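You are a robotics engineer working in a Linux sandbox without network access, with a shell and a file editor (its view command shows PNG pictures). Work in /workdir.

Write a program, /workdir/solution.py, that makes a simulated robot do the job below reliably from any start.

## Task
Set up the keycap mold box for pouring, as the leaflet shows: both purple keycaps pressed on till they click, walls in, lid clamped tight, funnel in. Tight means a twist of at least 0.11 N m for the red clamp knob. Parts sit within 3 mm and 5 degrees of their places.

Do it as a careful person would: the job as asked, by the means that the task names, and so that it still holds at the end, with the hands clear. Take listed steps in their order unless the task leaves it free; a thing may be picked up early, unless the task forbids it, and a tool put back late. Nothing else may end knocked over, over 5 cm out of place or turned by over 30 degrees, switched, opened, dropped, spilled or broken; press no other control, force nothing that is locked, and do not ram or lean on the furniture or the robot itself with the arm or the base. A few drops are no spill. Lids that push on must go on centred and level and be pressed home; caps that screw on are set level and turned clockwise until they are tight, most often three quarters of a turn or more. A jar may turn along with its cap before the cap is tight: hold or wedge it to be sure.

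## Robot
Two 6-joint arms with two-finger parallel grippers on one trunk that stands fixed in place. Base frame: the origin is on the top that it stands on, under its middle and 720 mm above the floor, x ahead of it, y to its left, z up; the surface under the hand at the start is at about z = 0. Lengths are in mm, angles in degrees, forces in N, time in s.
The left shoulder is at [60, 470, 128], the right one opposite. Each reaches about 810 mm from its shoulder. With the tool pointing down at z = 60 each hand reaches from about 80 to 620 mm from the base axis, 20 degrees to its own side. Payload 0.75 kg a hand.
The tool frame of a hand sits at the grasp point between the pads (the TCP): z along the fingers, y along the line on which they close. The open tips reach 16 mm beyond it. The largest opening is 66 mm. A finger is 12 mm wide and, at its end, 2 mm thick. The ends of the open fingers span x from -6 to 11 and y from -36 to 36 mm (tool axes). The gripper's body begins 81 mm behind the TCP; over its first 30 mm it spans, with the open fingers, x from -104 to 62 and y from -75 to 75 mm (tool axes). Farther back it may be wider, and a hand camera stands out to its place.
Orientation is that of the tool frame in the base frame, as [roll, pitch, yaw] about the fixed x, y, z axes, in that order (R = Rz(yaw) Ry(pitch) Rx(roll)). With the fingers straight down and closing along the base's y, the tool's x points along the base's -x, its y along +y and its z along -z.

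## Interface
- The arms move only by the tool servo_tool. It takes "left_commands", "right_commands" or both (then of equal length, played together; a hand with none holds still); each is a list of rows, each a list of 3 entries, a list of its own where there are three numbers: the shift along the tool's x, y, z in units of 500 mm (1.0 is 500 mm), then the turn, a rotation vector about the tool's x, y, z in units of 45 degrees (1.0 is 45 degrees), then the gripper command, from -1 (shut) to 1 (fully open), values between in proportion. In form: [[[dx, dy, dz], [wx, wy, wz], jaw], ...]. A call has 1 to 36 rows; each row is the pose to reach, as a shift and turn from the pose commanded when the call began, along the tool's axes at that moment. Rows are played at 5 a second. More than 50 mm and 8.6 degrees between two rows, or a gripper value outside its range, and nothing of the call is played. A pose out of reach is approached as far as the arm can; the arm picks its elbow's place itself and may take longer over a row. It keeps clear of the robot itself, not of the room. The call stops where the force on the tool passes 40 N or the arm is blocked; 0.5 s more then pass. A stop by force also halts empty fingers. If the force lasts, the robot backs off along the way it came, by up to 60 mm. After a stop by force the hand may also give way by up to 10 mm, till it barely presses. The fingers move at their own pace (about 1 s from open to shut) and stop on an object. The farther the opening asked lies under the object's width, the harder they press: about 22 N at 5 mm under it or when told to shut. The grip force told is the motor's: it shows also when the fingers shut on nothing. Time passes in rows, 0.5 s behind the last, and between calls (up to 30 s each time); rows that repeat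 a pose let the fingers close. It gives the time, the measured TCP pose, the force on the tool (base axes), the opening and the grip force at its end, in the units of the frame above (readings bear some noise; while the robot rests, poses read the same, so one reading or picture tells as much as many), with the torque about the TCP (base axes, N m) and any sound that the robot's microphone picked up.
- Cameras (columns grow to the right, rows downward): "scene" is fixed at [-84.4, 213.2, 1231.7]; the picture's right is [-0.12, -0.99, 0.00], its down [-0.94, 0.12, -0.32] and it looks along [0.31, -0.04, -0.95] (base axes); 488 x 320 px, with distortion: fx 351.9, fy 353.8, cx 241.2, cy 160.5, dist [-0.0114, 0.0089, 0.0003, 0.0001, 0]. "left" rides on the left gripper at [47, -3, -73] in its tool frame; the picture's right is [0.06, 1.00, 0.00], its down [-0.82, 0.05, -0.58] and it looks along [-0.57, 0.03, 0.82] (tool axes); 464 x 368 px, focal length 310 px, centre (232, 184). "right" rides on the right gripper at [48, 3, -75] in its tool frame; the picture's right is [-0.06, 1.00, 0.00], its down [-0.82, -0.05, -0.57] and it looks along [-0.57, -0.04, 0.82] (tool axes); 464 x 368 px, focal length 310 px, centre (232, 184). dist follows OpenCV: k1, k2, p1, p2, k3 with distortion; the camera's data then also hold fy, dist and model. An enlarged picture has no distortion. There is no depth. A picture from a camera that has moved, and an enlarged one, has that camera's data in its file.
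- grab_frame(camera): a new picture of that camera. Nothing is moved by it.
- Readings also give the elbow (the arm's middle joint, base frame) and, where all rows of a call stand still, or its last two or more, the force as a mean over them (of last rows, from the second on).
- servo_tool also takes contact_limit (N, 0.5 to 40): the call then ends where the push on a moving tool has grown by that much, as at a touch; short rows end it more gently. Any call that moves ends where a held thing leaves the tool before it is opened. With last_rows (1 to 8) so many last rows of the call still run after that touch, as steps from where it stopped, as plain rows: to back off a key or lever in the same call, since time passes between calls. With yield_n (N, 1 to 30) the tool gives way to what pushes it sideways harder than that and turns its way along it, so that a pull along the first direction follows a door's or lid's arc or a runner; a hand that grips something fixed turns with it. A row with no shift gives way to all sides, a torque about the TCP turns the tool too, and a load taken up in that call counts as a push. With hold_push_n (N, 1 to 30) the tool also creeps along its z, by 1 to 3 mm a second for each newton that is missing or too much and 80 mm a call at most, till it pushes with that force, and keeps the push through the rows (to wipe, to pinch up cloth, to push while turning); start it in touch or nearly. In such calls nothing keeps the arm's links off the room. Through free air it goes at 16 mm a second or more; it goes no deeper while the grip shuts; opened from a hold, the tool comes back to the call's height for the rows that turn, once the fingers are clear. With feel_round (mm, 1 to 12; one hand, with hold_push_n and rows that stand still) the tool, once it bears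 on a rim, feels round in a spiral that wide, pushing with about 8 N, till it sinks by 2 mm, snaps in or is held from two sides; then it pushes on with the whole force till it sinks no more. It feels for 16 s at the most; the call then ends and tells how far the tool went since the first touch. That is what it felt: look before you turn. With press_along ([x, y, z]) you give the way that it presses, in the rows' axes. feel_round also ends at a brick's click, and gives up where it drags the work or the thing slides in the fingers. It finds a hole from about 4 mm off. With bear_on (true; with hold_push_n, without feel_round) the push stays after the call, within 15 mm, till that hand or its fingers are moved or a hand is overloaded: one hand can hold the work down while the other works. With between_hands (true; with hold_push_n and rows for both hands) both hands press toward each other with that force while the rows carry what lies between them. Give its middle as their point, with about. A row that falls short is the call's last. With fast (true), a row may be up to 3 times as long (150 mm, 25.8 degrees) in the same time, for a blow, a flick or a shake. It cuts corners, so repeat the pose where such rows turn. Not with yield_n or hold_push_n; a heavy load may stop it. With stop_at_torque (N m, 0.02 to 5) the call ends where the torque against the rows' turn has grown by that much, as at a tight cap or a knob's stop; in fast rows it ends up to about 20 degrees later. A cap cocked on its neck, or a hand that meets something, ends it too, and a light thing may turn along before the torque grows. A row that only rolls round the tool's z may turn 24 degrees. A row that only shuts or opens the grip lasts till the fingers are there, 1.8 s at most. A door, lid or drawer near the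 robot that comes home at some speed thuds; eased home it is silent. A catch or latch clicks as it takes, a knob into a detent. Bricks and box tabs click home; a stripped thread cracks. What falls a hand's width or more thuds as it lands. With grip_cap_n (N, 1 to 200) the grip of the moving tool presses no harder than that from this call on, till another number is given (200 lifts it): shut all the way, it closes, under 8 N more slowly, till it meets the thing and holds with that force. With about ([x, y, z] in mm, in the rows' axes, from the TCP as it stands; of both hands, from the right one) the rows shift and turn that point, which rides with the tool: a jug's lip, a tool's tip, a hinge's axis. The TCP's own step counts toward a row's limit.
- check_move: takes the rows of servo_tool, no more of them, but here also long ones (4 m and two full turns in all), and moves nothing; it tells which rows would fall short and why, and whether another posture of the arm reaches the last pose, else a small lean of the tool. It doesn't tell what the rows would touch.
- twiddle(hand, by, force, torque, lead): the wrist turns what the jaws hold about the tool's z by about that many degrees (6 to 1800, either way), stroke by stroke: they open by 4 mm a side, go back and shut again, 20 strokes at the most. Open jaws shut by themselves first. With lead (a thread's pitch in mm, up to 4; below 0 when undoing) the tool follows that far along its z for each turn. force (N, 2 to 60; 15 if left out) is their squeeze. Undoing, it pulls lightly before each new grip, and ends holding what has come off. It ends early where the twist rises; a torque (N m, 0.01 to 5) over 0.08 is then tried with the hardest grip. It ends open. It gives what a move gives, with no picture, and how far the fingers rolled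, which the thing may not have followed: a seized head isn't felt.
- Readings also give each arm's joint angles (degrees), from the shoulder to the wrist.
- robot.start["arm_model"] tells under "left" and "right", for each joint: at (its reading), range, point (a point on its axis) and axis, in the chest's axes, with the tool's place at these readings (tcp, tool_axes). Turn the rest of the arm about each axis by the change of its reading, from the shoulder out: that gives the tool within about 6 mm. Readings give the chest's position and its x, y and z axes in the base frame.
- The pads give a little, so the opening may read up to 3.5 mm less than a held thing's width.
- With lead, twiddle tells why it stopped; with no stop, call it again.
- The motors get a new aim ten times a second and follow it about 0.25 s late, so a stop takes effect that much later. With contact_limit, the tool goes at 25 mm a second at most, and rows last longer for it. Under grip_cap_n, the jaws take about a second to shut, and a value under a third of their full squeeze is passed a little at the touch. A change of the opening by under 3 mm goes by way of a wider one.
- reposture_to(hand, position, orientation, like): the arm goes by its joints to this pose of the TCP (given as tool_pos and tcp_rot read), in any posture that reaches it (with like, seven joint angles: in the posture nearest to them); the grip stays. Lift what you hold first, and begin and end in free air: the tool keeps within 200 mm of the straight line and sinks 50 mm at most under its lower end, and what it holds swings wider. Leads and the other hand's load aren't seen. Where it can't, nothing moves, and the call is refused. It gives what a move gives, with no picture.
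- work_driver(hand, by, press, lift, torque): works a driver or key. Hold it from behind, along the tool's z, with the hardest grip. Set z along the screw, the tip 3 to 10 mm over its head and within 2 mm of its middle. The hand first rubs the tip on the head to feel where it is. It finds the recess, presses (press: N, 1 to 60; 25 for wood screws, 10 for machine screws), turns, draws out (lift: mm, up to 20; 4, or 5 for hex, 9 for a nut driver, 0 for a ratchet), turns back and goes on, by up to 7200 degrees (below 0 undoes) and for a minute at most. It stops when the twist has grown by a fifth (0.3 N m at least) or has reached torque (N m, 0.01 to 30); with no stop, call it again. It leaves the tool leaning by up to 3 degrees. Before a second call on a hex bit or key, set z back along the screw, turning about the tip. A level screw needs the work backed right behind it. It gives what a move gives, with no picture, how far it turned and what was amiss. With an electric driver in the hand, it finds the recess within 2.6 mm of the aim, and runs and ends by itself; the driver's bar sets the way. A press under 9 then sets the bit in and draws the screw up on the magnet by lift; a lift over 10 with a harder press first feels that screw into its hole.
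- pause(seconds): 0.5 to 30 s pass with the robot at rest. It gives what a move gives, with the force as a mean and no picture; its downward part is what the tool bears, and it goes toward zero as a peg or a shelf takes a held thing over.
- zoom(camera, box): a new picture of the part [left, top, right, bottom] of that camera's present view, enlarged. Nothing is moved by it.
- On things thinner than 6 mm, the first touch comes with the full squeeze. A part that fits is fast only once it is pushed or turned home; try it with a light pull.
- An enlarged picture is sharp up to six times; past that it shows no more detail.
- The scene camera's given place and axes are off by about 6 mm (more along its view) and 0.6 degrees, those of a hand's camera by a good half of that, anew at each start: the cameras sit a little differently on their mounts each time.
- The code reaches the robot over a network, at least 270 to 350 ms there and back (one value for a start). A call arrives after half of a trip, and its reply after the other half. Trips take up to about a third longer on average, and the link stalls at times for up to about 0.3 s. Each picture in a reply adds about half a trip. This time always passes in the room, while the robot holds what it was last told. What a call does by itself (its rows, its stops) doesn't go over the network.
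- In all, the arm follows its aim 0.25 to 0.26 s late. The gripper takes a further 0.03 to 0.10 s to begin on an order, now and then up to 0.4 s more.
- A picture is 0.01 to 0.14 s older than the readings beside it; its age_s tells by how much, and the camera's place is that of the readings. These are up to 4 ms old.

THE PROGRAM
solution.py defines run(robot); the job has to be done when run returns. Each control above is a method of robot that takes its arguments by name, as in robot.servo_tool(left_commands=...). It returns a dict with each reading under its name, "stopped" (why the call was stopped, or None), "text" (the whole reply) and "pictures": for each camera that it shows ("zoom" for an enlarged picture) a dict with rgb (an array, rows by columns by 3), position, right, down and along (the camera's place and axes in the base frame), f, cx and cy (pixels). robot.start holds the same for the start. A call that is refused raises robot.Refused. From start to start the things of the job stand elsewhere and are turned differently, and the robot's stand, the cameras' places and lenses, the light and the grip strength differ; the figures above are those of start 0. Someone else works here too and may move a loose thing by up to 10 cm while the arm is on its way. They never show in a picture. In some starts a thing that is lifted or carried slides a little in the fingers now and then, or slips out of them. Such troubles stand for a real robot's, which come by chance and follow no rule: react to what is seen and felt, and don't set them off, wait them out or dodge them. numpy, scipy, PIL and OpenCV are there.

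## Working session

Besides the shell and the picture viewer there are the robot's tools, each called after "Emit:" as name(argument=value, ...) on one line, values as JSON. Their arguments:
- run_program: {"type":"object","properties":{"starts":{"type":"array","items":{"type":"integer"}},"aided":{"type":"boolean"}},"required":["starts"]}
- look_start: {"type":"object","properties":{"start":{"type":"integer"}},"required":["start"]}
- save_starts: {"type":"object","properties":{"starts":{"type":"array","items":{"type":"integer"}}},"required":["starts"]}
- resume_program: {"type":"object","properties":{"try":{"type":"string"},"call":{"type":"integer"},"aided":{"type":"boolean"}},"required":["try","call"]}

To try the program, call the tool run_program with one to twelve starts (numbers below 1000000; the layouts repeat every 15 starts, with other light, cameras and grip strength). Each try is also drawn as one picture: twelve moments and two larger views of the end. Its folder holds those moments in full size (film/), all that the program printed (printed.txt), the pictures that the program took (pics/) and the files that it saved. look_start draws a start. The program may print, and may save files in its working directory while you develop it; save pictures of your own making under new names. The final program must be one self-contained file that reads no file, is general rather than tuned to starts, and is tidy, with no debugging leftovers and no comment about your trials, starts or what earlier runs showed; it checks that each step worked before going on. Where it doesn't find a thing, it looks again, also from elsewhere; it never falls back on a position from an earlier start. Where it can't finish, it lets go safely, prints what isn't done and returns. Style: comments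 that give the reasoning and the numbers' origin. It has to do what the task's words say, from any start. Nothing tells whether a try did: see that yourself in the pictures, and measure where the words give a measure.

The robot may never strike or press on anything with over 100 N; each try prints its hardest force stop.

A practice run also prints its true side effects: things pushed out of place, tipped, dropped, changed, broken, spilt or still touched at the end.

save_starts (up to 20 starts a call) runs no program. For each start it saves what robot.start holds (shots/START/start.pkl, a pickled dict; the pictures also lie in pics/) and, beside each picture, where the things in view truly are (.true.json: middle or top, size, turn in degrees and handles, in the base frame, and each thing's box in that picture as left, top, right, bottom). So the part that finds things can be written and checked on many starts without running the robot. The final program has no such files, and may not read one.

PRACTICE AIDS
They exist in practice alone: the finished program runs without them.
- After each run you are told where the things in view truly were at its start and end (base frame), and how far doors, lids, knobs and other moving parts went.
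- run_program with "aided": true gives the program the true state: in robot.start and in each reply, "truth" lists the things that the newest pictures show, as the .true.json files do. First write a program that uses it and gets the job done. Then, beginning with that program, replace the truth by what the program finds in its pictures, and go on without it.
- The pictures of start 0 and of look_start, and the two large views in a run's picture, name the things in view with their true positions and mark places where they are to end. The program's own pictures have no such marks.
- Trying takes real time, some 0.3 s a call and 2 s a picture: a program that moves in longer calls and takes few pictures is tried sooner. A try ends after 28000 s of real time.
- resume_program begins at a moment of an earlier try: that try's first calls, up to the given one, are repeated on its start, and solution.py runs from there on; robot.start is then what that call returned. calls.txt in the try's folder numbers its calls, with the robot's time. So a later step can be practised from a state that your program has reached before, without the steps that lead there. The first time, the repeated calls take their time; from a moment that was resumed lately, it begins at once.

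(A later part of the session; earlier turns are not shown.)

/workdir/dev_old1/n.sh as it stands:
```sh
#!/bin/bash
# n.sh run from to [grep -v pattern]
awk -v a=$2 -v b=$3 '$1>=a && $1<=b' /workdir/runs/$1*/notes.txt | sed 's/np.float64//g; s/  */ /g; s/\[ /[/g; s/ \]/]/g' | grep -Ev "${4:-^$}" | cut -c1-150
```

```bash
cd /workdir/dev; cat p7_bench.py
```

```text
# ======================================================================================
# The bench: what stands where, and moving the arms clear of it
# ======================================================================================

WORK_AREA = np.array([[-20, -420], [600, 640]])     # the table top between the arms, as far as they reach
CLEAR_HEIGHT = 90.0                                 # above the studs and above everything that lies about


class Thing:
    """Something on the bench or in the fingers. Its anchor is its pose when its height and tilt were best known."""

    def __init__(self, shape, T, kind=None, score=1.0):
        self.shape, self.pose, self.anchor, self.kind, self.score = shape, T, T, kind, score

    @property
    def solid(self):
        return self.shape, self.pose

    @property
    def middle(self):
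        return apply(self.pose, self.kind.middle if self.kind else (0, 0, 20))

    @property
    def corners(self):
        return apply(self.pose, self.shape.corners)


# A gauge as an arm saw it: its pose in the tool's frame, and the root of that pose's inverse covariance.
Sighting = collections.namedtuple("Sighting", "arm thing joints seen root")


def in_work_area(point):
    return bool(np.all((point[:2] > WORK_AREA[0]) & (point[:2] < WORK_AREA[1])))


def far_apart(features, first, count):
    """The indices of up to `count` rows that differ as much as they can, beginning with a given one."""
    chosen = [int(first)]
    while len(chosen) < min(count, len(features)):
        chosen.append(int(np.argmax(np.linalg.norm(features[:, None] - features[chosen], axis=2).min(1))))
    return chosen


def scene_picture(robot):
    """The scene camera's view of the work area, put together from tiles enlarged three times."""
    whole = robot.grab_frame(camera="scene")["pictures"]["scene"]
    coarse = Picture(whole)
    outline = coarse.project([(x, y, z) for x in WORK_AREA[:, 0] for y in WORK_AREA[:, 1] for z in (0, 100)]
                             + [(520, 500, 270)])
    low, high = np.clip([outline.min(0), outline.max(0)], 0, coarse.size - 1).astype(int)
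    tile, size = coarse.size / 3, tuple(int(n) for n in 3 * (high - low))
    centre = 3 * (np.array([whole["cx"], whole["cy"]]) - low)
    plain = cv2.resize(coarse.rgb[low[1]:high[1], low[0]:high[0]], size).astype(np.float32)
    canvas = plain.copy()
    counts = np.ceil((high - low) / tile - 0.05).astype(int)
    for corner in itertools.product(*(np.linspace(low[a], max(high[a] - tile[a], low[a]), counts[a]) for a in (0, 1))):
        corner = np.minimum(corner, coarse.size - tile)
        part = robot.zoom(camera="scene", box=np.r_[corner, corner + tile].tolist())["pictures"]["zoom"]
        ratio = 3 * whole["f"] / part["f"]
        warp = np.c_[ratio * np.eye(2), centre - 0.5 - ratio * (np.array([part["cx"], part["cy"]]) - 0.5)]
        image = cv2.warpAffine(part["rgb"][:, :, :3], warp, size, flags=cv2.INTER_CUBIC, borderMode=cv2.BORDER_REPLICATE)
        covered = cv2.dilate(cv2.warpAffine(np.ones(part["rgb"].shape[:2], np.uint8), warp, size), np.ones((7, 7))) > 0
        # Each tile has its own exposure; the plain picture gives a common one.
        canvas[covered] = image[covered] * np.median((plain[covered].sum(1) + 1) / (image[covered].sum(1) + 1.0))
    return Picture(dict(whole, rgb=np.clip(canvas, 0, 255).astype(np.uint8), f=3 * whole["f"], cx=centre[0], cy=centre[1]))


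def parking(arm, eye):
    """The pose, drawn in over its own side, in which an arm hides the least of the bench from the scene camera."""
    bench = np.array(list(itertools.product(range(60, 521, 20), range(-330, 431, 20), [10])))
    x, y, _ = arm.chain.shoulder
    poses = [shift(x, y, 300) @ turn(EZ, outward * np.sign(y)) @ shift(x=reach) @ turn(EY, 180)
             for reach in (190, 260, 335) for outward in (55, 30, 80)]
    return min(poses, key=lambda T: arm.chain.bulk(arm.solve(T)).hides(bench, eye).sum())


class Bench:
    def __init__(self, robot):
        self.robot = robot
        self.arms = [Arm(robot, side) for side in ("left", "right")]
        self.parkings = {arm: parking(arm, np.array(robot.start["pictures"]["scene"]["position"])) for arm in self.arms}
        self.trunk = Thing(trunk_shape(), np.eye(4))
        self.leaflet = self.board = self.mold = None        # the mold is the base with all that is on it
        self.loose = []
        self.fitted = []                    # (kind, place) of the parts on the mold
        self.mirages = []                   # the parts that the scene camera showed and a hand's did not
        self.scene_error = np.eye(4)

    # ---------------------------------------------------------------- room to move

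    def things(self, without=None):
        return [thing for thing in [self.trunk, self.leaflet, self.board, self.mold] + self.loose
                if thing is not None and thing is not without]

    def clearance(self, T, opening, without=None, load=None):
        """How far (up to 40 mm) the hand at a pose, with what it carries, is from everything."""
        near = apply(T, finger_points(round(opening)))
        if load is not None:
            near = np.vstack([near, apply(T, load.corners)])
        body = apply(T, BODY_POINTS)
        things = self.things(without)
        corners = apply(inv(T), np.vstack([thing.corners for thing in things]))
        gap = min(near[:, 2].min(), body[:, 2].min() - 2, hand_shape(round(opening)).distance(corners))
        for thing in things:
            back = inv(thing.pose)
            # The body's points are 15 mm apart, and the leaflet's place is known only roughly.
            spare = 15 if thing is self.leaflet else 0
            gap = min(gap, thing.shape.distance(apply(back, near), 40 + spare) - spare,
                      thing.shape.distance(apply(back, body), 46 + spare) - 6 - spare)
        return gap

    def inside_board(self, points):
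        """How far points are inside the board's outline; below zero they are over the table."""
        return np.min(BOARD_HALF - np.abs(apply(inv(self.board.pose), points)[..., :2]), axis=-1)

    def ground(self, point):
        """The height of what lies under a point: the table, the board or the mold."""
        heights = np.arange(0, 75, 0.5)
        column = apply(inv(self.mold.pose), np.c_[np.tile(point[:2], (len(heights), 1)), heights])
        return max((heights * (self.mold.shape.gaps(column) < 0.2)).max(), BOARD_TOP * (self.inside_board(point) > 0))

    def on_rails(self, thing):
        return thing.kind is LID and norm(apply(inv(self.board.pose), thing.middle)[:2] - RAILS) < 40

    def height(self, thing):
        """How far a thing seems to float above the table or the board."""
        corners = thing.corners
        points = np.vstack([a + (corners - a) * share for a in corners[:8] for share in np.linspace(0.1, 1, 10)])
        return (points[:, 2] - BOARD_TOP * (self.inside_board(points) > 0)).min() - thing.shape.corners[:, 2].min()

    def travel(self, arm, T):
        """Bring the hand to a pose above the things, lifting the arm on the way as far as it needs."""
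        start, goal = arm.joints, arm.solve(T)
        count = int(np.ceil(max(np.abs(goal - start).max() / 7, apart(arm.pose, T)[0] / 36, 1)))
        best = None
        for lift in (0, 4, 8, 14, 22, 32):
            raised = np.array([0, -lift, 0, 0, lift * (max(start[4], goal[4]) + lift < 120), 0])
            steps = int(np.ceil(lift / 4))
            path = [*np.linspace(start, start + raised, steps + 1), *np.linspace(start + raised, goal + raised, count + 1)[1:],
                    *np.linspace(goal + raised, goal, steps + 1)[1:]]
            poses = [arm.chain.forward(q + arm.offsets) for q in path]
            gaps = [min(self.clearance(P, arm.jaw, load=arm.load), P[2, 3] - 60) for P in poses]
            margin = min(gaps) - min(gaps[0] - 2, gaps[-1] - 2, 20)
            if best is None or margin > best[0]:
                best = margin, path
            if margin > 0:
                break
        if best[0] < 0: note("tight travel", best[0])
        arm.follow(best[1][1:])
        if apart(arm.pose, T)[0] > 25:
            raise Trouble(f"the {arm.side} arm didn't get where it was sent")

    def park(self, arm):
        if apart(arm.pose, self.parkings[arm])[0] > 30:
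            self.travel(arm, self.parkings[arm])

    def use(self, arm):
        """Make room for an arm by parking the other."""
        for other in self.arms:
            if other is not arm:
                self.park(other)

    def viewpoints(self, arm, target, distance):
        """Poses, clear of everything, in which the hand's camera has a point just above the fingertips."""
        sight = arm.mount[:3, :3] @ arm.frame.ray((arm.frame.centre[0], 95))
        poses = []
        for yaw, (pitch, roll) in itertools.product(range(0, 360, 30), ((0, 0), (-22, 12), (-22, -12), (18, 0), (-35, 0))):
            T = turn(EZ, yaw) @ turn(EY, 180 + pitch) @ turn(EX, roll)
            T = shift(*(target - apply(T, arm.mount[:3, 3] + distance * sight))) @ T
            if arm.room(T) > 2 and T[2, 3] > CLEAR_HEIGHT + TIP_Z and self.clearance(T, OPEN, load=arm.load) > 25:
                poses.append(T)
        return poses

    # ---------------------------------------------------------------- looking

    def overview(self):
        """The scene camera's picture, with both arms out of the way."""
        for arm in self.arms:
            self.park(arm)
        picture = scene_picture(self.robot)
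        picture.camera = self.scene_error @ picture.camera
        picture.blockers = [self.trunk.solid] + [(arm.chain.bulk(arm.joints), np.eye(4)) for arm in self.arms]
        return picture

    def views(self, point, count, distance=215):
        """Pictures of a point from up to `count` sides, the steepest first, by the arm that gets round it best."""
        arm, poses = max(((arm, self.viewpoints(arm, point, distance)) for arm in self.arms),
                         key=lambda choice: len(choice[1]))
        eyes = np.array([(T @ arm.mount)[:3, 3] for T in poses])
        for index in far_apart(eyes, eyes[:, 2].argmax(), count) if poses else ():
            self.use(arm)
            arm.jaw = OPEN if arm.load is None else 0
            self.travel(arm, poses[index])
            yield arm.look()

    def survey(self):
        """Find what the scene camera shows. Its place is only roughly known, so all is 20 mm off at worst."""
        def seek(shape, around, *where):
            found = search(shape, picture, around, *where)
            return Thing(shape, picture.slide(found.pose, around[2, 3]), score=found.score)

        picture = self.overview()
        facing = turn(EZ, -90)      # the leaflet and the board stand so that the robot can read them
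        self.leaflet = seek(leaflet_shape(), shift(520, 450, 0) @ facing, (130, 230), range(-24, 25, 3), 8)
        self.board = seek(board_shape(), shift(290, 100, 0) @ facing, (130, 230), range(-18, 19, 2), 8)
        self.board.pose = flat(self.board.pose)
        self.mold = seek(base_shape(), shift(240, 80, 6), (220, 280), range(0, 180, 6), 6)
        self.loose = []
        for kind in KINDS:
            if not self.notice(kind, picture) and kind is LID:      # an arm may hide it; its rails are the first place to look
                self.loose.append(Thing(LID.shape, self.board.pose @ shift(*RAILS, RAIL_TOP), LID, 0.0))
        note("survey", [round(t.score, 2) for t in self.things()[1:4]], [(t.kind.name, round(t.score, 2), round(tilt(t.pose))) for t in self.loose])
        show(picture, [t.solid for t in self.things()[1:]], "scene")

    def spot_lid(self, picture):
        """The lid is as white as the table, so only its edges tell. It is sought on its rails first."""
        anywhere = ((shift(*picture.on_level(picture.size / 2, BOARD_TOP)), (130, 130)) if picture.arm
                    else (shift(280, 60, BOARD_TOP), (220, 360)))
        for around, *where in ((self.board.pose @ shift(*RAILS, RAIL_TOP), (24, 24), range(-15, 16, 5), 3),
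                               (*anywhere, range(0, 180, 5), 6)):
            found = search(LID.shape, picture, around, *where, [self.mold.solid])
            found = found._replace(pose=picture.slide(found.pose, around[2, 3]))
            # The mold's plate and walls are as long as the lid, and so look like it.
            if found.score > 0.6 and found.count > 200 and norm((found.pose - self.mold.pose)[:2, 3]) > 60:
                return [found]
        return []

    def notice(self, kind, picture):
        """Enter the loose parts of one kind that a picture shows, and return them."""
        def level_at(pixel):
            for level in self.mold.pose[2, 3] + np.array([LID_TOP, LID_LEVEL, PLATE_TOP]):
                if abs(self.ground(picture.on_level(pixel, level + 5)) - level) < 4.5:
                    return level
            return BOARD_TOP / 2

        # The leaflet has pictures of the parts, and parts that are in their places are not loose.
        ignored = [self.leaflet.solid] + [(kind.shape, self.mold.pose @ shift(z=height) @ place)
                                          for other, place in self.fitted if other is kind for height in (0, kind.seat)]
        fits = self.spot_lid(picture) if kind is LID else spot(kind, picture, level_at, [self.mold.solid], ignored)
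        close = picture.arm is not None
        seen = [Thing(kind.shape, found.pose, kind, found.score) for found in fits if found.score > (0.25 if close else 0.12)]
        seen = [new for new in seen if in_work_area(new.middle)
                and (close or all(old.kind is not kind or norm(old.middle - new.middle) > 20 for old in self.mirages))]
        self.loose = [old for old in self.loose if old.kind is not kind
                      or all(norm(old.middle - new.middle) > 28 for new in seen)] + seen
        return seen

    def settle(self, thing, picture, reach):
        """Refine a loose part's pose. A picture tells depth and tilt poorly, so resting on something is preferred."""
        def refined(start, spread):
            return fit(kind.shape, start, picture, reach, spread, kind.paint, [self.mold.solid])

        kind = thing.kind
        free = refined(thing.pose, (6, 6, 6, 12, 12, 12))
        middle = apply(free.pose, kind.middle)
        # The lid on its rails and a wall that stands on the board can only be level.
        level_only = self.on_rails(thing) or (kind in WALLS and tilt(free.pose) < 20 and self.inside_board(thing.corners).min() > 0)
        pixel, choices = picture.project(middle), [] if level_only else [(free.score - 0.1, free)]
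        note("  free", round(free.score, 2), free.count, d6(free.pose, thing.pose), "tilt", tilt(free.pose), "z", free.pose[2, 3])
        ground = self.ground(middle)
        levels = {ground} | ({0, BOARD_TOP} if abs(self.inside_board(middle)) < 12 else set())
        for level in [RAIL_TOP] if self.on_rails(thing) else levels:
            found = refined(on_ray(kind, kind.levelled(free.pose), picture, pixel, level), (6, 6, 0.4, 0.2, 0.2, 8))
            choices.append((found.score + 0.03 * (level == ground), found))
            note("  level", level, round(found.score, 2), d6(found.pose, thing.pose), "z", found.pose[2, 3])
        gap = self.height(Thing(kind.shape, free.pose))
        if abs(gap) < 9 and not level_only:     # it may lean on the board's edge
            start = shift(*(picture.on_level(pixel, middle[2] - gap) - middle)) @ free.pose
            found = refined(start, (6, 6, 0.4, 6, 6, 8))
            choices.append((found.score - 0.07, found))
            note("  leaning", round(found.score, 2), d6(found.pose, thing.pose), "tilt", tilt(found.pose))
        # From some sides a leaning part looks like an upright one, so what was seen before counts a little too.
        best = max(choices, key=lambda choice: choice[0] - 0.04 * (angle(choice[1].pose[:3, 2], thing.pose[:3, 2]) > 18))[1]
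        thing.pose, thing.score = best.pose, best.score

    def locate(self, thing, picture, others=()):
        """Fit the mold or the lid anew in a hand's picture. Tells whether it was found."""
        def slid(T):
            """Pushed about, it keeps its height and tilt, which one picture tells poorly."""
            start = pose((swing(T[:3, 2], thing.anchor[:3, 2]) @ T)[:3, :3], picture.slide(T, thing.anchor[2, 3])[:3, 3])
            return fit(thing.shape, start, picture, 4, (4, 4, 1, 0.4, 0.4, 2), others=others)

        best, free = slid(thing.pose), track(thing.shape, thing.pose, picture, others)
        if free.score > best.score + 0.05:
            best = best_of([best, slid(free.pose)])
        note("  located", round(best.score, 2), best.count, d6(best.pose, thing.pose), "free", round(free.score, 2), d6(free.pose, best.pose) if free.score > best.score + 0.05 else "")
        if free.score > max(best.score + 0.08, 0.7) and best_of([best, free]) is free:
            best, thing.anchor = free, free.pose
        show(picture, [(thing.shape, best.pose), *others], f"located {best.score:.2f}")
        if best.score > 0.55:
            thing.pose = best.pose
        return best.score > 0.55

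    def seek_mold(self):
        """Find the mold anew after it has been moved. The smallest turn keeps its two ends apart."""
        picture = self.overview()
        found = search(self.mold.shape, picture, self.mold.anchor, (170, 170), range(-90, 90, 6), 6)
        note("mold sought", round(found.score, 2), d6(found.pose, self.mold.pose))
        self.mold.pose = picture.slide(found.pose, self.mold.anchor[2, 3])
        if not any(self.locate(self.mold, picture) for picture in self.views(self.mold.middle, 3)):
            raise Trouble("the mold is not to be seen")

    # ---------------------------------------------------------------- calibrating

    def sightings(self, arm, gauges):
        """See the gauges in postures that differ as much as they can: six of the handier one, two of the other."""
        rounds = [(thing, max((self.viewpoints(arm, thing.middle, distance) for distance in (215, 290)),
                              key=lambda poses: min(len(poses), 24))) for thing in gauges]
        for (thing, poses), count in zip(sorted(rounds, key=lambda one: -min(len(one[1]), 24)), (6, 2)):
            if not poses:
                continue
            joints = np.array([arm.solve(T) for T in poses]) * [1, 1, 1, 2, 2, 0.5]
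            chosen = far_apart(joints, np.argmin(np.abs(joints[:, 3]) + np.abs(joints[:, 5])), count)
            for number, index in enumerate(chosen[:1] + sorted(chosen[1:], key=lambda i: joints[i, 5])):
                self.travel(arm, poses[index])
                picture = arm.look_at(thing.corners, 70 if number < 2 else 12)
                found = fit(thing.shape, track(thing.shape, thing.pose, picture).pose, picture, 2)
                note("  view", arm.side, thing is self.mold, round(found.score, 2), found.count, d6(found.pose, thing.pose))
                show(picture, [(thing.shape, found.pose)], "gauge")
                if found.score > 0.62:
                    # No picture is trusted to better than 0.3 mm and 0.2 degrees.
                    spread = np.linalg.inv(found.weight) + np.diag(np.r_[[0.3] * 3, np.radians([0.2] * 3)] ** 2)
                    thing.pose = found.pose
                    yield Sighting(arm, thing, arm.joints, inv(arm.pose) @ found.pose,
                                   np.linalg.cholesky(np.linalg.inv(spread)).T)

    def solve_offsets(self, sightings):
        """Find the joints' offsets with which all sightings show each gauge at one place, resting where it should.

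        Gives how far each sighting is off, as a multiple of what is to be expected.
        """
        usual = np.array([0.8, 0.6, 0.6, 1.0, 1.0, 3.0])      # degrees, from the task's 2 to 6 at the fingers
        guesses = {one.thing: one.thing.pose for one in sightings}
        levels = [RAIL_TOP if self.on_rails(thing) else T[2, 3] - self.height(thing) for thing, T in guesses.items()]

        def misses(x):
            x = x.reshape(-1, 6)
            for arm, offsets in zip(self.arms, x):
                arm.offsets = offsets.copy()
            for (thing, T), step in zip(guesses.items(), x[2:]):
                thing.pose = nudge(T, step * [1, 1, 1, 0.01, 0.01, 0.01])
            return np.concatenate([root @ difference(arm.chain.forward(q + arm.offsets) @ seen, thing.pose)
                                   for arm, thing, q, seen, root in sightings] + list(x[:2] / usual)
                                  + [[(thing.pose[2, 3] - level) / 0.7 for thing, level in zip(guesses, levels)]])

        start = np.concatenate([arm.offsets for arm in self.arms] + [np.zeros(6 * len(guesses))])
        left = misses(least_squares(misses, start).x)[:6 * len(sightings)]
        return np.sqrt(np.mean(left.reshape(-1, 6) ** 2, axis=1))

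    def calibrate(self):
        """Find the errors of both arms and of the scene camera from pictures of the mold and the lid."""
        gauges = [self.mold] + [thing for thing in self.loose if thing.kind is LID]
        surveyed = {thing: thing.pose for thing in self.things(self.trunk)}
        sightings = []
        for arm in reversed(self.arms):
            self.use(arm)
            for sighting in self.sightings(arm, gauges):
                sightings.append(sighting)
                self.solve_offsets(sightings)
            # A wrong fit, or a gauge that someone has moved, stands out from the rest.
            while sightings and (misfits := self.solve_offsets(sightings)).max() > 3.5:
                note("  dropped", misfits)
                del sightings[misfits.argmax()]
            if sum(one.arm is arm for one in sightings) < 4:
                raise Trouble(f"the {arm.side} arm's pictures don't agree")
            # The gauges' shift tells the scene camera's error for all things, unless they have been moved.
            seen = {one.thing for one in sightings}
            errors = [error for thing in seen if norm(error := (thing.pose - surveyed[thing])[:2, 3]) < 28]
            self.scene_error = shift(*np.mean(errors or [(0, 0)], axis=0))
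            for thing, T in surveyed.items():
                thing.pose = thing.anchor = thing.pose if thing in seen else self.scene_error @ T
            note("calibrated", arm.side, misfits, [a.offsets for a in self.arms], [(t.pose[:3, 3], round(tilt(t.pose), 1)) for t in gauges], errors)

    def get_ready(self):
        """Calibrate the cameras and the arms, and find the things."""
        self.scene_error = np.eye(4)
        for arm in self.arms:
            arm.offsets = np.zeros(6)
            # The black fingers don't show against something dark; the arm is then moved to bare table.
            if not arm.find_mount(arm.look()):
                note("mount doubtful", arm.side)
                self.park(arm)
                arm.find_mount(arm.look())
        self.survey()
        self.calibrate()
```

```bash
cd /workdir; cat dev/p4a_kinds.py; cat dev/rec.py; cat dev/n.sh; ls
```

```text
# ======================================================================================
# The kinds of parts: how each looks, may lie and may be held, and where it goes
# ======================================================================================

Rest = collections.namedtuple("Rest", "attitude period")            # a way to lie; it repeats every `period` of yaw
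Grasp = collections.namedtuple("Grasp", "pose width cost direct")   # the tool's pose in the part's frame


def grasps(point, width, bites, leans, closing=EY, approach=-EZ, direct=True, price=0.0):
    """Grasps whose fingertips end a bite beyond a point. A lean below zero lowers the camera's side.

    Only direct ones are fit for putting the part in; the others serve to set a fallen part upright.
    """
    found = []
    for lean, bite in itertools.product(leans, bites):
        along = apply(turn(closing, lean), approach)
        tool = pose(np.c_[np.cross(closing, along), closing, along], point) @ shift(-TIP_X, 0, bite - TIP_Z)
        cost = price + ((abs(lean) / 15) ** 1.5 if direct else 3) + 0.6 * (bites[0] - bite)
        found.append(Grasp(tool, width, cost, direct))
    return found


class Kind:
    """`twins` are the turns that leave a part the same. `entry` is how far above its place it first
    meets what it goes into, and `seat` how far above its place pressing alone brings it."""

    def __init__(self, name, shape, paint, twins, rests, holds, places, entry, seat=0.0):
        self.name, self.shape, self.paint, self.grasps = name, shape, paint, holds
        self.places, self.entry, self.seat = places, entry, seat
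        self.rests = [Rest(*rest) for rest in rests]
        self.twins = [turn(EZ, 360 * k / twins) for k in range(twins)]
        self.round = twins > 4
        corners = shape.corners
        self.middle = (corners.min(0) + corners.max(0)) / 2
        self.radius = np.linalg.norm(corners - self.middle, axis=1).max()

    def attitudes(self, rest, step):
        return [turn(EZ, yaw) @ rest.attitude for yaw in range(0, rest.period, step)]

    def levelled(self, T):
        """The resting attitude that is nearest to a pose."""
        if self.round:
            attitudes = [turn(EZ, heading(T[:3, 2]) + 90) @ rest.attitude for rest in self.rests]
            return min(attitudes, key=lambda attitude: angle(attitude[:3, 2], T[:3, 2]))
        ups = [T[:3, :3] @ (rest.attitude @ twin)[2, :3] for rest in self.rests for twin in self.twins]
        return swing(max(ups, key=lambda up: up[2]), EZ) @ pose(T[:3, :3])

    def resting(self, attitude, point):
        """The pose of a part that rests at the height of a point, with its middle over it."""
        lowest = apply(attitude, self.shape.corners)[:, 2].min() - self.shape.corners[:, 2].min()
        return shift(*(point - np.r_[apply(attitude, self.middle)[:2], lowest])) @ attitude


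UPRIGHT = np.eye(4)
LEANS = (-36, -24, -12, 0, 12, 24, 36)
STEEP = (-84, -66, -48, 48, 66, 84)
LID_LEVEL = PLATE_TOP + WALL_HEIGHT
LID_TOP = LID_LEVEL + LID_THICKNESS
SLOT_DEPTH = POST_TOP - PLATE_TOP


# The angles of the rests are those at which two points of the shape touch the table. Parts may slide
# in the fingers, so each is gripped as far down as the things round it allow.
KEYCAP = Kind("keycap", keycap_shape(), Paint(272, 18, 0.22), 4,
              [(UPRIGHT, 90), (turn(EX, 98.8), 360), (turn(EX, 131), 360)],
              grasps((0, 0, 5), 16.5, (4.3, 2.5, 1), LEANS)
              + [grasp for x in (4, -4) for grasp in grasps((x, 0, 5), 16.5, (4.3, 2.5, 1), LEANS[1:-1], price=2.5)]
              + grasps((0, 0, 5), 16.5, (2.5, 0), (-126, -105, *STEEP, 105, 126), direct=False),
              [shift(x, 0, 18.5) for x in (STEM_X, -STEM_X)], 4)
# The long wall is held 8 mm off its middle, so that the hand's camera sees both its ends.
LONG_WALL = Kind("long wall", wall_shape(81), Paint(163, 16, 0.22), 2, [(UPRIGHT, 180), (turn(EX, 90), 360)],
                 grasps((-8, 0, 25), 5, (9, 6, 3), LEANS), [shift(0, y, PLATE_TOP) for y in (24, -24)], SLOT_DEPTH)
SHORT_WALL = Kind("short wall", wall_shape(41), Paint(22, 5.5, 0.58), 2, [(UPRIGHT, 180), (turn(EX, 90), 360)],
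                  grasps((0, 0, 25), 5, (3, 1), LEANS), [shift(x, 0, PLATE_TOP) @ turn(EZ, 90) for x in (44, -44)], SLOT_DEPTH)
LID = Kind("lid", lid_shape(), None, 2, [(UPRIGHT, 180)],
           grasps((0, 0, 3), 56.4, (7, 4.5, 2), LEANS),
           [shift(z=LID_LEVEL)], STUD_TOP - LID_LEVEL)
KNOB = Kind("knob", knob_shape(), Paint(2, 7, 0.38), 24, [(UPRIGHT, 1), (turn(EX, 90), 360), (turn(EX, 180), 1)],
            grasps((0, 0, 7), 25.5, (4, 2), LEANS)
            + grasps((0, 0, 8), 25.5, (3,), (-150, -120, *STEEP, 105, 138, 180), direct=False),
            [shift(x, 0, LID_TOP) for x in (STUD_X, -STUD_X)], STUD_TOP - LID_TOP, seat=THREAD)
FUNNEL = Kind("funnel", funnel_shape(), Paint(44, 7, 0.52), 24, [(UPRIGHT, 1), (turn(EX, 63), 360)],
              grasps((0, 0, 36.5), 42, (4,), (-48, *LEANS, 48)) + grasps((0, 0, 36.5), 42, (4,), STEEP, direct=False),
              [shift(z=LID_TOP - 11)], 11)
WALLS = (LONG_WALL, SHORT_WALL)
KINDS = [KEYCAP, LONG_WALL, SHORT_WALL, LID, KNOB, FUNNEL]      # in the leaflet's order


import pickle, time, os
LOG = []
class Rec:
    """development recorder"""
    def __init__(s, robot): s._r = robot; s.start = robot.start; s.Refused = robot.Refused; s.truth = {}; s.note(robot.start); s.n = 0
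    def note(s, r):
        for a in (r.get('truth') or []): s.truth[(a['name'], a.get('id', tuple(np.round(a['centre'], -1))))] = a
    def __getattr__(s, name):
        f = getattr(s._r, name)
        def call(**kw):
            r = f(**kw); s.n += 1; s.last = r
            LOG.append(dict(n=s.n, call=name, kw={k: v for k, v in kw.items() if 'commands' not in k}, r={k: v for k, v in r.items() if k != 'pictures'}))
            return r
        return call
def keep(name, obj): pickle.dump(obj, open(name + '.pkl', 'wb'))
def pic_data(p): return dict(rgb=p.rgb, f=p.f, cx=p.centre[0] + .5, cy=p.centre[1] + .5, position=p.eye, right=p.camera[:3, 0], down=p.camera[:3, 1], along=p.camera[:3, 2])
np.set_printoptions(precision=2, suppress=True, linewidth=200)
def tool_at(x, y, z, yaw=0, lean=0): return shift(x, y, z) @ turn(EZ, yaw) @ turn(EY, 180 + lean)
def d6(A, B): return difference(A, B) * [1, 1, 1, 57.3, 57.3, 57.3]
NOTES = []
ROBOT = []
def note(*a):
    with open('notes.txt', 'a') as f: print(ROBOT[0].n if ROBOT else '', *[round(float(x), 2) if isinstance(x, float) else x for x in a], file=f)
SHOWN = []
def show(picture, items, text=''):
    k = len(SHOWN); SHOWN.append(1); im = cv2.resize(picture.rgb, None, fx=1.5, fy=1.5, interpolation=cv2.INTER_CUBIC)
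    for j, (shape, T) in enumerate(items):
        pl, px, ac, to, rim, _ = visible_edges(shape, T, picture, [it for i, it in enumerate(items) if i != j])
        for p in px[::2]: cv2.circle(im, tuple(np.round(((p + 0.5) * 1.5 - 0.5) * 16).astype(int)), 13, [(0, 255, 0), (255, 255, 0), (255, 0, 255), (0, 255, 255)][j % 4], -1, cv2.LINE_AA, 4)
    cv2.putText(im, f'{k} {text}', (4, im.shape[0] - 8), 0, .6, (255, 255, 255), 2)
    cv2.imwrite(f'v{k:03d}.jpg', im[:, :, ::-1]); note(f'v{k:03d}', text)
    keep(f'v{k:03d}', dict(pic=pic_data(picture), items=[T for s, T in items], tool=picture.blockers[0][1] if picture.arm else None, opening=2 * abs(picture.blockers[0][0].edges[0, 1]) if picture.arm else None, text=text))

NAMES = {'keycap': 'keycap', 'long wall': 'long mold', 'short wall': 'short mold', 'lid': 'mold lid', 'knob': 'knob', 'funnel': 'funnel'}
def truth(thing, arm, mold=None, held=None):
    tr = ROBOT[0].last.get('truth')
    if not tr: return
    mid = thing.middle if mold is None else apply(arm.pose, thing.middle if held is None else apply(held, thing.kind.middle))
    c = [a for a in tr if NAMES[thing.kind.name] in a['name']]
    if not c: return
    a = min(c, key=lambda a: norm(mid - a['centre'])); b = [b for b in tr if 'box base' in b['name']]
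    if mold is None or not b: return note('    TRUE', a['centre'], a['yaw'], a['tilt'], 'est-true', mid - a['centre'])
    b = b[0]; rel = apply(turn(EZ, -b['yaw']), np.array(a['centre']) - b['centre']) + [0, 0, 33]
    note('    TRUE rel', rel, 'yaw', a['yaw'] - b['yaw'], 'tilt', a['tilt'], 'base', b['centre'], b['yaw'], b['tilt'], 'est rel', apply(inv(mold.pose), mid))
DUMPS = []
def dump(J):
    DUMPS.append(1)
    if J.mold is None: return
    keep(f'state{len(DUMPS)}', dict(arms=[dict(offsets=a.offsets, mount=a.mount, joints=a.joints) for a in J.arms], leaflet=J.leaflet.pose, board=J.board.pose, mold=J.mold.pose,
        loose=[(t.kind.name, t.pose, t.score) for t in J.loose], fitted=[(k.name, p) for k, p in J.fitted]))
def run(robot):
    robot = Rec(robot); ROBOT.append(robot)
    try: work(robot)
    finally: keep('log', LOG)
#!/bin/bash
# n.sh run from to [grep -v pattern]
awk -v a=$2 -v b=$3 '$1>=a && $1<=b' /workdir/runs/$1/notes.txt | sed 's/np.float64//g; s/  */ /g; s/\[ /[/g; s/ \]/]/g' | grep -Ev "${4:-^$}" | cut -c1-150
__pycache__
dev
dev_old1
dev_old2
pics
runs
shots
solution.py
start0
```

```bash
cd /workdir; dev/n.sh 022_start106 330 500 "short [01]|v[0-9]{3}|level|free|leaning" | head -150
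```

```text
330 in hand 0.89 250 [-0.37 0.04 1.96 0.03 -0.01 0.18] opening 3.9
330 slid? 0.89 250 [-0.45 0.05 2.17 0.03 -0.11 0.19]
330 TRUE rel [235.34 -57.81 77.] yaw -172.0 tilt 0 base [244.0, 149.0, 40.0] 82.0 0 est rel [235.34 -54.78 76.99]
332 in hand 0.94 250 [-0.08 0.04 0.32 0.03 0.03 -0.03] opening 3.9
332 TRUE rel [-0.37 24.18 101.] yaw -180.0 tilt 0 base [244.0, 149.0, 40.0] 82.0 0 est rel [-1.53 23.3 101.26]
338 in hand 0.94 250 [-0.03 0.01 0.03 0.01 0.02 -0.03] opening 3.9
338 TRUE rel [1.75 23.47 68.] yaw -180.0 tilt 0 base [244.0, 149.0, 40.0] 82.0 0 est rel [0.75 23.55 67.45]
338 lined up [1.38 36.32]
344 in hand 0.92 250 [-0.03 0. 0.03 0. -0.01 -0.01] opening 3.9
344 TRUE rel [2.88 22.62 68.] yaw -180.0 tilt 0 base [244.0, 149.0, 40.0] 82.0 0 est rel [2.33 22.64 67.85]
344 lined up [1.29 36.78]
350 in hand 0.93 250 [-0.02 -0. 0.02 0. -0.01 0.01] opening 3.9
350 TRUE rel [1.75 23.47 69.] yaw -180.0 tilt 0 base [244.0, 149.0, 40.0] 82.0 0 est rel [1.02 23.28 68.39]
350 lined up [0.96 37.21]
351 down 31.0 0.0 False [0.5 32.96] [0.9, -1.2, 3.6]
352 down 29.0 0.0 True [0.54 32.36] [0.6, -0.4, 11.0]
352 TRUE rel [2.88 22.62 64.] yaw -180.0 tilt 0 base [244.0, 149.0, 40.0] 82.0 0 est rel [2.16 24.07 63.36]
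353 down 29.0 2.5 True [0.61 31.87] [0.4, -0.5, 10.0]
353 TRUE rel [1.75 23.47 63.] yaw -181.0 tilt 1 base [244.0, 149.0, 40.0] 82.0 0 est rel [1.55 24.38 62.87]
355 in hand 0.93 250 [0.37 -0.02 0.21 0.01 0.85 0.22] opening 3.9
355 TRUE rel [0.9 22.34 82.] yaw -180.0 tilt 1 base [244.0, 149.0, 40.0] 82.0 0 est rel [0.52 22.15 81.17]
356 station [331.32 376. 7.07] 0.15 True
358 in hand 0.88 250 [0.04 -0.02 0.03 -0.01 -0. -0.1] opening 3.9
358 slid? 0.88 250 [0.04 -0.02 0.03 -0.01 -0. -0.1]
358 TRUE rel [233.22 -57.1 108.] yaw -172.0 tilt 1 base [244.0, 149.0, 40.0] 82.0 0 est rel [234.07 -54.7 107.06]
370 set down at -6
370 TRUE [334.0, 373.0, 24.0] -90.0 1 est-true [-2.87 1.58 -3.1]
377 earlier 0.92 0.01 new 0.92 0.0
381 pick long wall left 0.5 score 0.87 lean 0.09 tilt 0.09 height -0.1 [-0.11 -1.05 -0.08 -0.09 0. -0.05]
381 TRUE [334.0, 373.0, 24.0] -90.0 0 est-true [-2.28 1.75 -0.04]
387 at [-0.55 -0.58 -0.29 0.07 -0.1 0.04]
388 grip 4.0 26.0 [-0.75 -0.58 -0.29 0.07 -0.1 0.04]
391 in hand 0.88 250 [-0.22 -0.07 2.02 -0.02 -0.09 -0.14] opening 4.1
391 slid? 0.88 250 [-0.22 -0.07 2.02 -0.02 -0.09 -0.14]
391 TRUE rel [235.34 -57.81 77.] yaw -172.0 tilt 0 base [244.0, 149.0, 40.0] 82.0 0 est rel [236.16 -54.66 76.2]
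393 in hand 0.93 250 [-0.06 0.01 0.28 0.01 0.02 -0.06] opening 4.1
393 TRUE rel [5. 21.91 102.] yaw -180.0 tilt 1 base [244.0, 149.0, 40.0] 82.0 0 est rel [4.33 21.9 101.58]
399 in hand 0.93 250 [-0.03 -0.01 0.01 -0. 0.01 -0.02] opening 4.1
399 TRUE rel [0.19 20.22 68.] yaw -180.0 tilt 1 base [244.0, 149.0, 40.0] 82.0 0 est rel [-0.05 20.92 68.53]
399 lined up [2. 37.16]
405 in hand 0.93 250 [-0. 0.01 0.02 0.01 0.01 -0.01] opening 4.1
405 TRUE rel [1.04 21.35 67.] yaw -180.0 tilt 1 base [244.0, 149.0, 40.0] 82.0 0 est rel [0.75 22.2 67.02]
405 lined up [0.96 35.92]
411 in hand 0.92 250 [-0.01 -0.01 0.02 -0. -0. 0.01] opening 4.1
411 TRUE rel [0.05 21.21 68.] yaw -180.0 tilt 0 base [244.0, 149.0, 40.0] 82.0 0 est rel [-0.78 21.5 67.91]
411 lined up [1.33 37.1]
412 down 31.0 0.0 False [0.34 32.86] [-0.1, 0.4, 11.0]
413 down 29.0 0.0 True [0.57 32.86] [-1.8, 3.1, 17.1]
413 TRUE rel [0.05 21.21 64.] yaw -180.0 tilt 0 base [244.0, 149.0, 40.0] 82.0 0 est rel [-0.41 22.45 63.86]
414 down 29.0 2.5 True [1.72 32.97] [-0.8, 0.3, 14.6]
414 TRUE rel [-0.94 21.07 64.] yaw -180.0 tilt 0 base [244.0, 149.0, 40.0] 82.0 0 est rel [-1.09 21.82 63.97]
416 in hand 0.92 250 [0.27 0.02 -0.04 0.03 0.52 -0.03] opening 4.1
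416 TRUE rel [-1.79 19.94 84.] yaw -180.0 tilt 0 base [244.0, 149.0, 40.0] 82.0 0 est rel [-2.04 19.61 83.52]
417 station [331.72 374.72 6.96] 0.09 True
419 in hand 0.9 250 [-0.01 -0.04 0.05 -0.02 -0.05 0.] opening 4.1
419 slid? 0.9 250 [-0.01 -0.04 0.05 -0.02 -0.05 0.]
419 TRUE rel [234.21 -56.96 105.] yaw -172.0 tilt 0 base [244.0, 149.0, 40.0] 82.0 0 est rel [234.87 -54.12 104.44]
431 set down at -6
431 TRUE [334.0, 373.0, 24.0] -90.0 0 est-true [-3.12 1.59 -2.78]
435 TROUBLE the long wall doesn't get into its place
438 earlier 0.87 0.0 new 0.87 0.0
442 pick long wall left 0.6 score 0.77 lean 0.09 tilt 0.09 height -0.34 [-0.12 1.47 -0.26 0.09 -0. -0.01]
442 TRUE [334.0, 373.0, 24.0] -90.0 0 est-true [-2.87 1.91 -0.28]
448 at [-1.61 0.39 -0.55 -0.18 0.09 -0.1]
449 grip 3.9 25.8 [-1.41 0.48 -0.55 -0.18 0.09 -0.1]
452 in hand 0.91 250 [-0.33 -0.09 1.65 -0.04 -0.07 0.07] opening 3.9
452 TRUE rel [233.36 -58.09 80.] yaw -172.0 tilt 0 base [244.0, 149.0, 40.0] 82.0 0 est rel [234.65 -53.92 78.94]
455 in hand 0.93 250 [-0.08 0.03 0.36 0.02 0.02 -0.13] opening 3.9
455 TRUE rel [0.76 23.33 100.] yaw 0.0 tilt 0 base [244.0, 149.0, 40.0] 82.0 0 est rel [0.2 22.97 99.58]
461 in hand 0.94 250 [-0.02 0.01 -0.01 0.01 0.01 -0.04] opening 3.9
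461 TRUE rel [0.76 23.33 67.] yaw 0.0 tilt 1 base [244.0, 149.0, 40.0] 82.0 0 est rel [0.68 23.96 67.15]
461 lined up [1.94 35.87]
467 in hand 0.93 250 [-0.02 -0.01 0.01 -0.01 -0.01 -0.02] opening 3.9
467 TRUE rel [0.62 24.32 67.] yaw 0.0 tilt 1 base [244.0, 149.0, 40.0] 82.0 0 est rel [-0.21 24.86 67.24]
467 lined up [0.53 36.17]
468 down 31.0 0.0 False [0.86 33.] [0.7, -1.1, 4.0]
469 down 29.0 0.0 False [0.4 30.21] [0.1, -1.3, 5.0]
470 down 27.0 0.0 False [0.46 29.12] [0.7, -0.9, 3.6]
471 down 25.0 0.0 False [0.41 27.02] [0.4, -1.4, 5.6]
472 down 23.0 0.0 False [0.28 24.43] [0.3, -0.1, 3.5]
473 down 20.0 0.0 False [0.43 21.35] [1.4, -1.8, 3.3]
474 down 15.0 0.0 False [0.43 16.57] [1.3, 0.0, 4.2]
475 down 10.0 0.0 False [0.3 12.28] [0.2, -0.8, 4.5]
476 down 5.0 0.0 False [0.62 6.61] [1.4, -1.7, 3.6]
477 down 0.0 0.0 False [0.68 2.03] [0.4, -1.6, 3.4]
478 down -5.0 0.0 True [0.57 -0.16] [0.2, 0.3, 19.5]
478 TRUE rel [-0.23 23.19 31.] yaw 0.0 tilt 1 base [244.0, 149.0, 40.0] 82.0 0 est rel [-0.35 25.12 30.84]
484 in place 0.82 250 [-0.04 -0.02 0.28 0.04 -0.25 -0.2]
484 ===== long wall
487 earlier 0.68 0.0 new 0.98 0.0
491 pick long wall left 1.0 score 0.96 lean 12.84 tilt 0.84 height -3.56 [1.08 -2.54 -3.01 -0.74 -0.4 -0.06]
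491 TRUE [452.0, -1.0, 17.0] -61.0 0 est-true [0.77 1.72 -2.97]
497 at [-0.69 -0.69 -0.51 0.08 0.18 0.19]
498 grip 3.8 26.1 [-0.8 -0.39 -0.61 0.13 0.11 -0.29]
```

```bash
cd /workdir; dev/n.sh 022_start101 620 660 "v[0-9]{3}|level|free|leaning" | head -60; grep -n "" runs/022_start101/calls.txt | sed -n 630,650p | cut -c1-200
```

```text
621 stroke 239.41 True 0.04 23.8 0.5
621 TRUE rel [-66.89 -1.8 65.] yaw 61.0 tilt 3 base [133.0, 236.0, 37.0] -101.0 3 est rel [68.84 -1.2 64.1]
625 gripped 24.7 [-1.35 -0.29 0.78 -0.16 0.11 -0.08]
627 stroke 240.07 True 0.02 24.7 -0.1
627 TRUE rel [-67.08 -0.81 64.] yaw 180.0 tilt 3 base [132.0, 236.0, 37.0] -101.0 3 est rel [68.03 -0.26 64.09]
631 gripped 24.4 [-1.61 0.21 1.34 -0.06 0.41 -0.06]
633 stroke 239.11 True 0.03 24.1 1.2
633 TRUE rel [-66.73 -1.61 64.] yaw -55.0 tilt 3 base [132.0, 236.0, 37.0] -100.0 2 est rel [68.12 0.86 63.86]
638 short 0.55 1.75
639 short 0.27 1.25
640 short 0.1 1.53
641 short 0.0 3.46
643 STOP stopped in row 1 (left hand): the force on the tool passed its limit at 44 N (the readings are from after the stop); the commanded pose is no
643 TROUBLE the left arm was stopped on its way (stopped in row 1 (left hand): the force on the tool passed its limit at 44 N (the readings are from a
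648 in place 0.92 245 [0.57 -0.45 -0.06 0.35 0.8 0.]
648 knob 0 left -110 125 -0.06 [(1677.0931965825419), 0]
651 short 0.55 1.2
652 short 0.27 1.08
653 short 0.1 0.79
654 short 0.0 0.31
656 gripped 23.7 [0.08 0.56 -0.55 0.03 0.37 0.07]
658 stroke 172.34 True 0.05 23.7 0.3
658 TRUE rel [-67.48 -0.22 63.] yaw 190.0 tilt 2 base [129.0, 238.0, 35.0] -97.0 2 est rel [69.21 -0.06 61.41]
630:630 1193.4 s servo_tool
631:631 1195.5 s servo_tool
632:632 1201.4 s servo_tool
633:633 1203.9 s servo_tool
634:634 1206.0 s servo_tool
635:635 1208.5 s servo_tool
636:636 1210.3 s servo_tool
637:637 1211.6 s servo_tool
638:638 1212.8 s servo_tool
639:639 1214.2 s servo_tool
640:640 1215.5 s servo_tool
641:641 1216.8 s servo_tool
642:642 1217.9 s servo_tool
643:643 1219.1 s servo_tool
644:644 1221.4 s servo_tool
645:645 1223.3 s servo_tool
646:646 1225.1 s servo_tool
647:647 1231.9 s servo_tool
648:648 1232.2 s grab_frame
649:649 1238.5 s servo_tool
650:650 1239.7 s servo_tool
```

```bash
cd /workdir; dev/n.sh 022_start106 130 330 "short [01]|v[0-9]{3}|level|free|leaning|in hand|slid" | head -100
```

```text
135 in place 0.88 350 [-0.34 0.12 -1.21 0.54 -0.35 0.44]
135 ===== long wall
138 earlier 0.81 0.08 new 0.75 0.09
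142 pick long wall left 0.4 score 0.9 lean 0.13 tilt 0.13 height -0.21 [-0.22 -1.44 -0.12 -0.09 -0.07 -0.09]
142 TRUE [277.0, 374.0, 24.0] -90.0 0 est-true [-1.74 1.76 -0.12]
148 at [-0.69 -0.64 -0.04 -0.05 0.25 0.02]
149 grip 3.6 25.7 [-0.38 -0.54 0.06 0.04 0.14 0.02]
152 TRUE rel [226.55 -2.49 76.] yaw -172.0 tilt 0 base [243.0, 150.0, 40.0] 82.0 0 est rel [226.55 1.33 76.33]
154 TRUE rel [0.05 21.21 103.] yaw -180.0 tilt 0 base [243.0, 150.0, 40.0] 82.0 0 est rel [-0.66 21.74 102.39]
160 TRUE rel [-0.09 22.2 68.] yaw -180.0 tilt 0 base [243.0, 150.0, 40.0] 82.0 0 est rel [-0.56 23.22 67.3]
160 lined up [1.53 36.37]
166 TRUE rel [0.76 23.33 68.] yaw -180.0 tilt 0 base [243.0, 150.0, 40.0] 82.0 0 est rel [0.24 23.59 67.51]
166 lined up [0.57 36.48]
167 down 31.0 0.0 False [2.39 32.92] [-0.9, -1.3, 9.7]
168 down 29.0 0.0 True [2.1 32.03] [-2.1, 2.9, 9.6]
168 TRUE rel [1.75 23.47 63.] yaw -180.0 tilt 1 base [243.0, 150.0, 40.0] 82.0 0 est rel [1.88 24.94 63.03]
169 down 29.0 2.5 False [1.3 29.72] [-1.3, 0.9, 5.0]
169 TRUE rel [0.76 23.33 61.] yaw -180.0 tilt 5 base [243.0, 150.0, 40.0] 82.0 0 est rel [0.72 25.01 60.72]
170 down 27.0 0.0 True [1.3 29.62] [0.1, -1.0, 10.0]
170 TRUE rel [0.76 23.33 61.] yaw -180.0 tilt 5 base [243.0, 150.0, 40.0] 82.0 0 est rel [0.72 25.01 60.62]
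171 down 27.0 2.5 False [1.48 29.03] [-1.9, -1.0, 5.0]
171 TRUE rel [0.62 24.32 60.] yaw -180.0 tilt 6 base [243.0, 150.0, 40.0] 82.0 0 est rel [0.35 25.26 60.03]
172 down 25.0 0.0 True [1.52 29.03] [0.4, -1.3, 9.4]
172 TRUE rel [0.62 24.32 60.] yaw -180.0 tilt 6 base [243.0, 150.0, 40.0] 82.0 0 est rel [0.45 25.27 60.03]
173 down 25.0 2.5 False [1.52 26.63] [0.6, -0.4, 4.9]
173 TRUE rel [0.62 24.32 57.] yaw -180.0 tilt 10 base [243.0, 150.0, 40.0] 82.0 0 est rel [-0.34 25.28 57.63]
174 down 23.0 0.0 True [1.51 26.53] [-0.3, -1.8, 9.5]
174 TRUE rel [0.62 24.32 57.] yaw -180.0 tilt 10 base [243.0, 150.0, 40.0] 82.0 0 est rel [-0.24 25.29 57.53]
175 down 23.0 2.5 True [1.65 25.54] [-0.4, -2.2, 8.0]
175 TRUE rel [0.62 24.32 56.] yaw -180.0 tilt 12 base [243.0, 150.0, 40.0] 82.0 0 est rel [-0.46 25.29 56.54]
177 TRUE rel [1.75 23.47 79.] yaw -180.0 tilt 12 base [243.0, 150.0, 40.0] 82.0 0 est rel [1.29 22.85 78.46]
178 station [450.42 5.32 0.] 0.0 False
180 TRUE rel [-112.52 -226.87 106.] yaw -142.0 tilt 0 base [243.0, 150.0, 40.0] 82.0 0 est rel [-110.8 -229.09 103.2]
193 set down at -8
193 TRUE [450.0, 3.0, 17.0] -60.0 0 est-true [-0.66 2.06 -2.65]
200 earlier 0.87 0.15 new 0.87 0.15
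204 pick long wall left 0.4 score 0.89 lean 0.1 tilt 0.1 height -0.02 [0.02 -1.52 0.03 -0.1 -0.15 -0.11]
204 TRUE [332.0, 374.0, 24.0] -90.0 0 est-true [-1.57 2.19 0.05]
210 at [0.92 -0.74 -0.49 -0.02 -0.19 0.06]
211 grip 4.0 26.0 [0.03 -0.73 -0.57 0.08 0. -0.04]
214 TRUE rel [236.33 -57.67 79.] yaw -172.0 tilt 0 base [244.0, 150.0, 40.0] 82.0 0 est rel [237.97 -56.09 78.12]
216 TRUE rel [0.9 22.34 101.] yaw -180.0 tilt 0 base [244.0, 150.0, 40.0] 82.0 0 est rel [1.68 21.64 100.99]
222 TRUE rel [-0.23 23.19 67.] yaw -180.0 tilt 0 base [244.0, 150.0, 40.0] 82.0 0 est rel [-0.36 23.41 67.31]
222 lined up [1.12 36.3]
228 TRUE rel [-1.36 24.04 68.] yaw -181.0 tilt 0 base [244.0, 150.0, 40.0] 82.0 0 est rel [-1.16 23.17 67.95]
228 lined up [1.44 36.91]
234 TRUE rel [-0.23 23.19 68.] yaw -180.0 tilt 0 base [244.0, 150.0, 40.0] 82.0 0 est rel [-0.38 23.26 68.2]
234 lined up [1.07 37.04]
235 down 31.0 0.0 False [0.63 32.72] [2.2, -2.3, 9.3]
236 down 29.0 0.0 True [0.84 32.52] [-0.8, -0.9, 10.1]
236 TRUE rel [-1.22 23.05 64.] yaw -180.0 tilt 0 base [244.0, 150.0, 40.0] 82.0 0 est rel [-0.66 23.73 63.52]
237 down 29.0 2.5 True [1.18 31.92] [-0.5, 2.0, 7.7]
237 TRUE rel [-1.22 23.05 63.] yaw -180.0 tilt 1 base [244.0, 150.0, 40.0] 82.0 0 est rel [-1.01 23.87 62.92]
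239 TRUE rel [-1.22 23.05 80.] yaw -180.0 tilt 1 base [244.0, 150.0, 40.0] 82.0 0 est rel [-1.57 23.18 80.07]
240 station [330.43 376.16 7.05] 0.1 True
242 TRUE rel [231.24 -57.38 105.] yaw -172.0 tilt 1 base [244.0, 150.0, 40.0] 82.0 0 est rel [231.73 -54.61 104.27]
254 set down at -6
254 TRUE [333.0, 374.0, 24.0] -90.0 0 est-true [-2.32 2.08 -2.78]
258 tight travel -2.13
261 earlier 0.25 0.04 new 0.9 3.43
265 pick long wall left 2.2 score 0.95 lean 10.19 tilt 1.84 height -1.08 [-1.02 1.34 -0.21 2.73 -2.63 0.21]
265 TRUE [450.0, 3.0, 17.0] -60.0 0 est-true [-0.24 4.13 0.21]
271 at [1.64 -0.88 0.65 -0.29 -0.35 0.24]
272 grip 4.0 26.5 [1.74 -0.98 0.95 -0.29 -0.35 0.24]
275 TRUE rel [-115.77 -225.3 77.] yaw -142.0 tilt 1 base [244.0, 150.0, 40.0] 82.0 0 est rel [-111.98 -225.91 76.94]
277 TRUE rel [-4.05 21.65 101.] yaw -181.0 tilt 2 base [244.0, 150.0, 40.0] 82.0 0 est rel [-2.52 21.65 102.31]
283 TRUE rel [-3.2 22.78 66.] yaw -180.0 tilt 2 base [244.0, 150.0, 40.0] 82.0 0 est rel [-1.82 23.59 67.69]
283 lined up [0.64 36.7]
284 down 31.0 0.0 True [2.71 33.69] [0.6, 0.1, 10.3]
284 TRUE rel [-5.04 21.51 63.] yaw -180.0 tilt 2 base [244.0, 150.0, 40.0] 82.0 0 est rel [-3.86 22.55 64.69]
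285 down 31.0 2.5 False [2.04 30.51] [-1.1, 1.5, 6.6]
285 TRUE rel [-5.04 21.51 61.] yaw -180.0 tilt 6 base [244.0, 150.0, 40.0] 82.0 0 est rel [-2.95 22.87 61.51]
286 down 29.0 0.0 False [1.97 30.41] [-0.5, 2.3, 9.1]
287 down 27.0 0.0 True [2.4 30.11] [0.1, 3.6, 12.1]
287 TRUE rel [-5.04 21.51 60.] yaw -180.0 tilt 7 base [244.0, 150.0, 40.0] 82.0 0 est rel [-3.13 22.51 61.11]
288 down 27.0 2.5 False [2.09 25.44] [-0.2, 2.3, 3.5]
288 TRUE rel [-4.05 21.65 57.] yaw -180.0 tilt 14 base [244.0, 150.0, 40.0] 82.0 0 est rel [-1.7 22.49 56.44]
289 down 25.0 0.0 False [1.94 25.44] [-0.1, 2.7, 9.8]
290 down 23.0 0.0 False [2.02 24.84] [-1.0, 4.8, 10.8]
291 down 20.0 0.0 True [2.42 22.35] [-0.1, 3.2, 12.9]
291 TRUE rel [-3.91 20.66 55.] yaw -181.0 tilt 18 base [244.0, 150.0, 40.0] 82.0 0 est rel [-1.77 21.81 53.35]
292 down 20.0 2.5 False [2.84 21.36] [-0.7, 2.3, 8.1]
292 TRUE rel [-4.9 20.52 54.] yaw -180.0 tilt 19 base [244.0, 150.0, 40.0] 82.0 0 est rel [-2.21 21.65 52.36]
293 down 15.0 0.0 True [3.46 19.88] [-1.0, 5.3, 17.0]
293 TRUE rel [-5.75 19.39 53.] yaw -181.0 tilt 22 base [244.0, 150.0, 40.0] 82.0 0 est rel [-3.01 21.09 50.87]
294 down 15.0 2.5 True [4.28 18.39] [-1.1, 2.4, 11.4]
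294 TRUE rel [-5.75 19.39 52.] yaw -180.0 tilt 24 base [244.0, 149.0, 40.0] 82.0 0 est rel [-4.01 21.15 49.39]
296 TRUE rel [-2.35 23.91 77.] yaw -181.0 tilt 23 base [244.0, 149.0, 40.0] 82.0 0 est rel [-0.67 23.31 74.75]
297 station [450.42 5.32 0.] 0.0 False
299 TRUE rel [-119.87 -224.87 109.] yaw -143.0 tilt 23 base [244.0, 149.0, 40.0] 82.0 0 est rel [-116.1 -226.05 104.97]
309 set down at -2
309 TRUE [453.0, -3.0, 29.0] -61.0 20 est-true [-1.44 4.2 -4.29]
316 earlier 0.96 0.01 new 0.83 0.01
320 pick long wall left 0.4 score 0.85 lean 0.15 tilt 0.15 height -0.04 [-0.31 -1.59 0.04 -0.15 0. -0.05]
320 TRUE [333.0, 374.0, 24.0] -90.0 0 est-true [-1.68 2.04 0.07]
326 at [-1.68 -0.5 0.3 -0.16 0.33 -0.7]
327 grip 3.9 25.9 [-0.67 -0.5 0.8 -0.16 0.22 -0.3]
330 TRUE rel [235.34 -57.81 77.] yaw -172.0 tilt 0 base [244.0, 149.0, 40.0] 82.0 0 est rel [235.34 -54.78 76.99]
```

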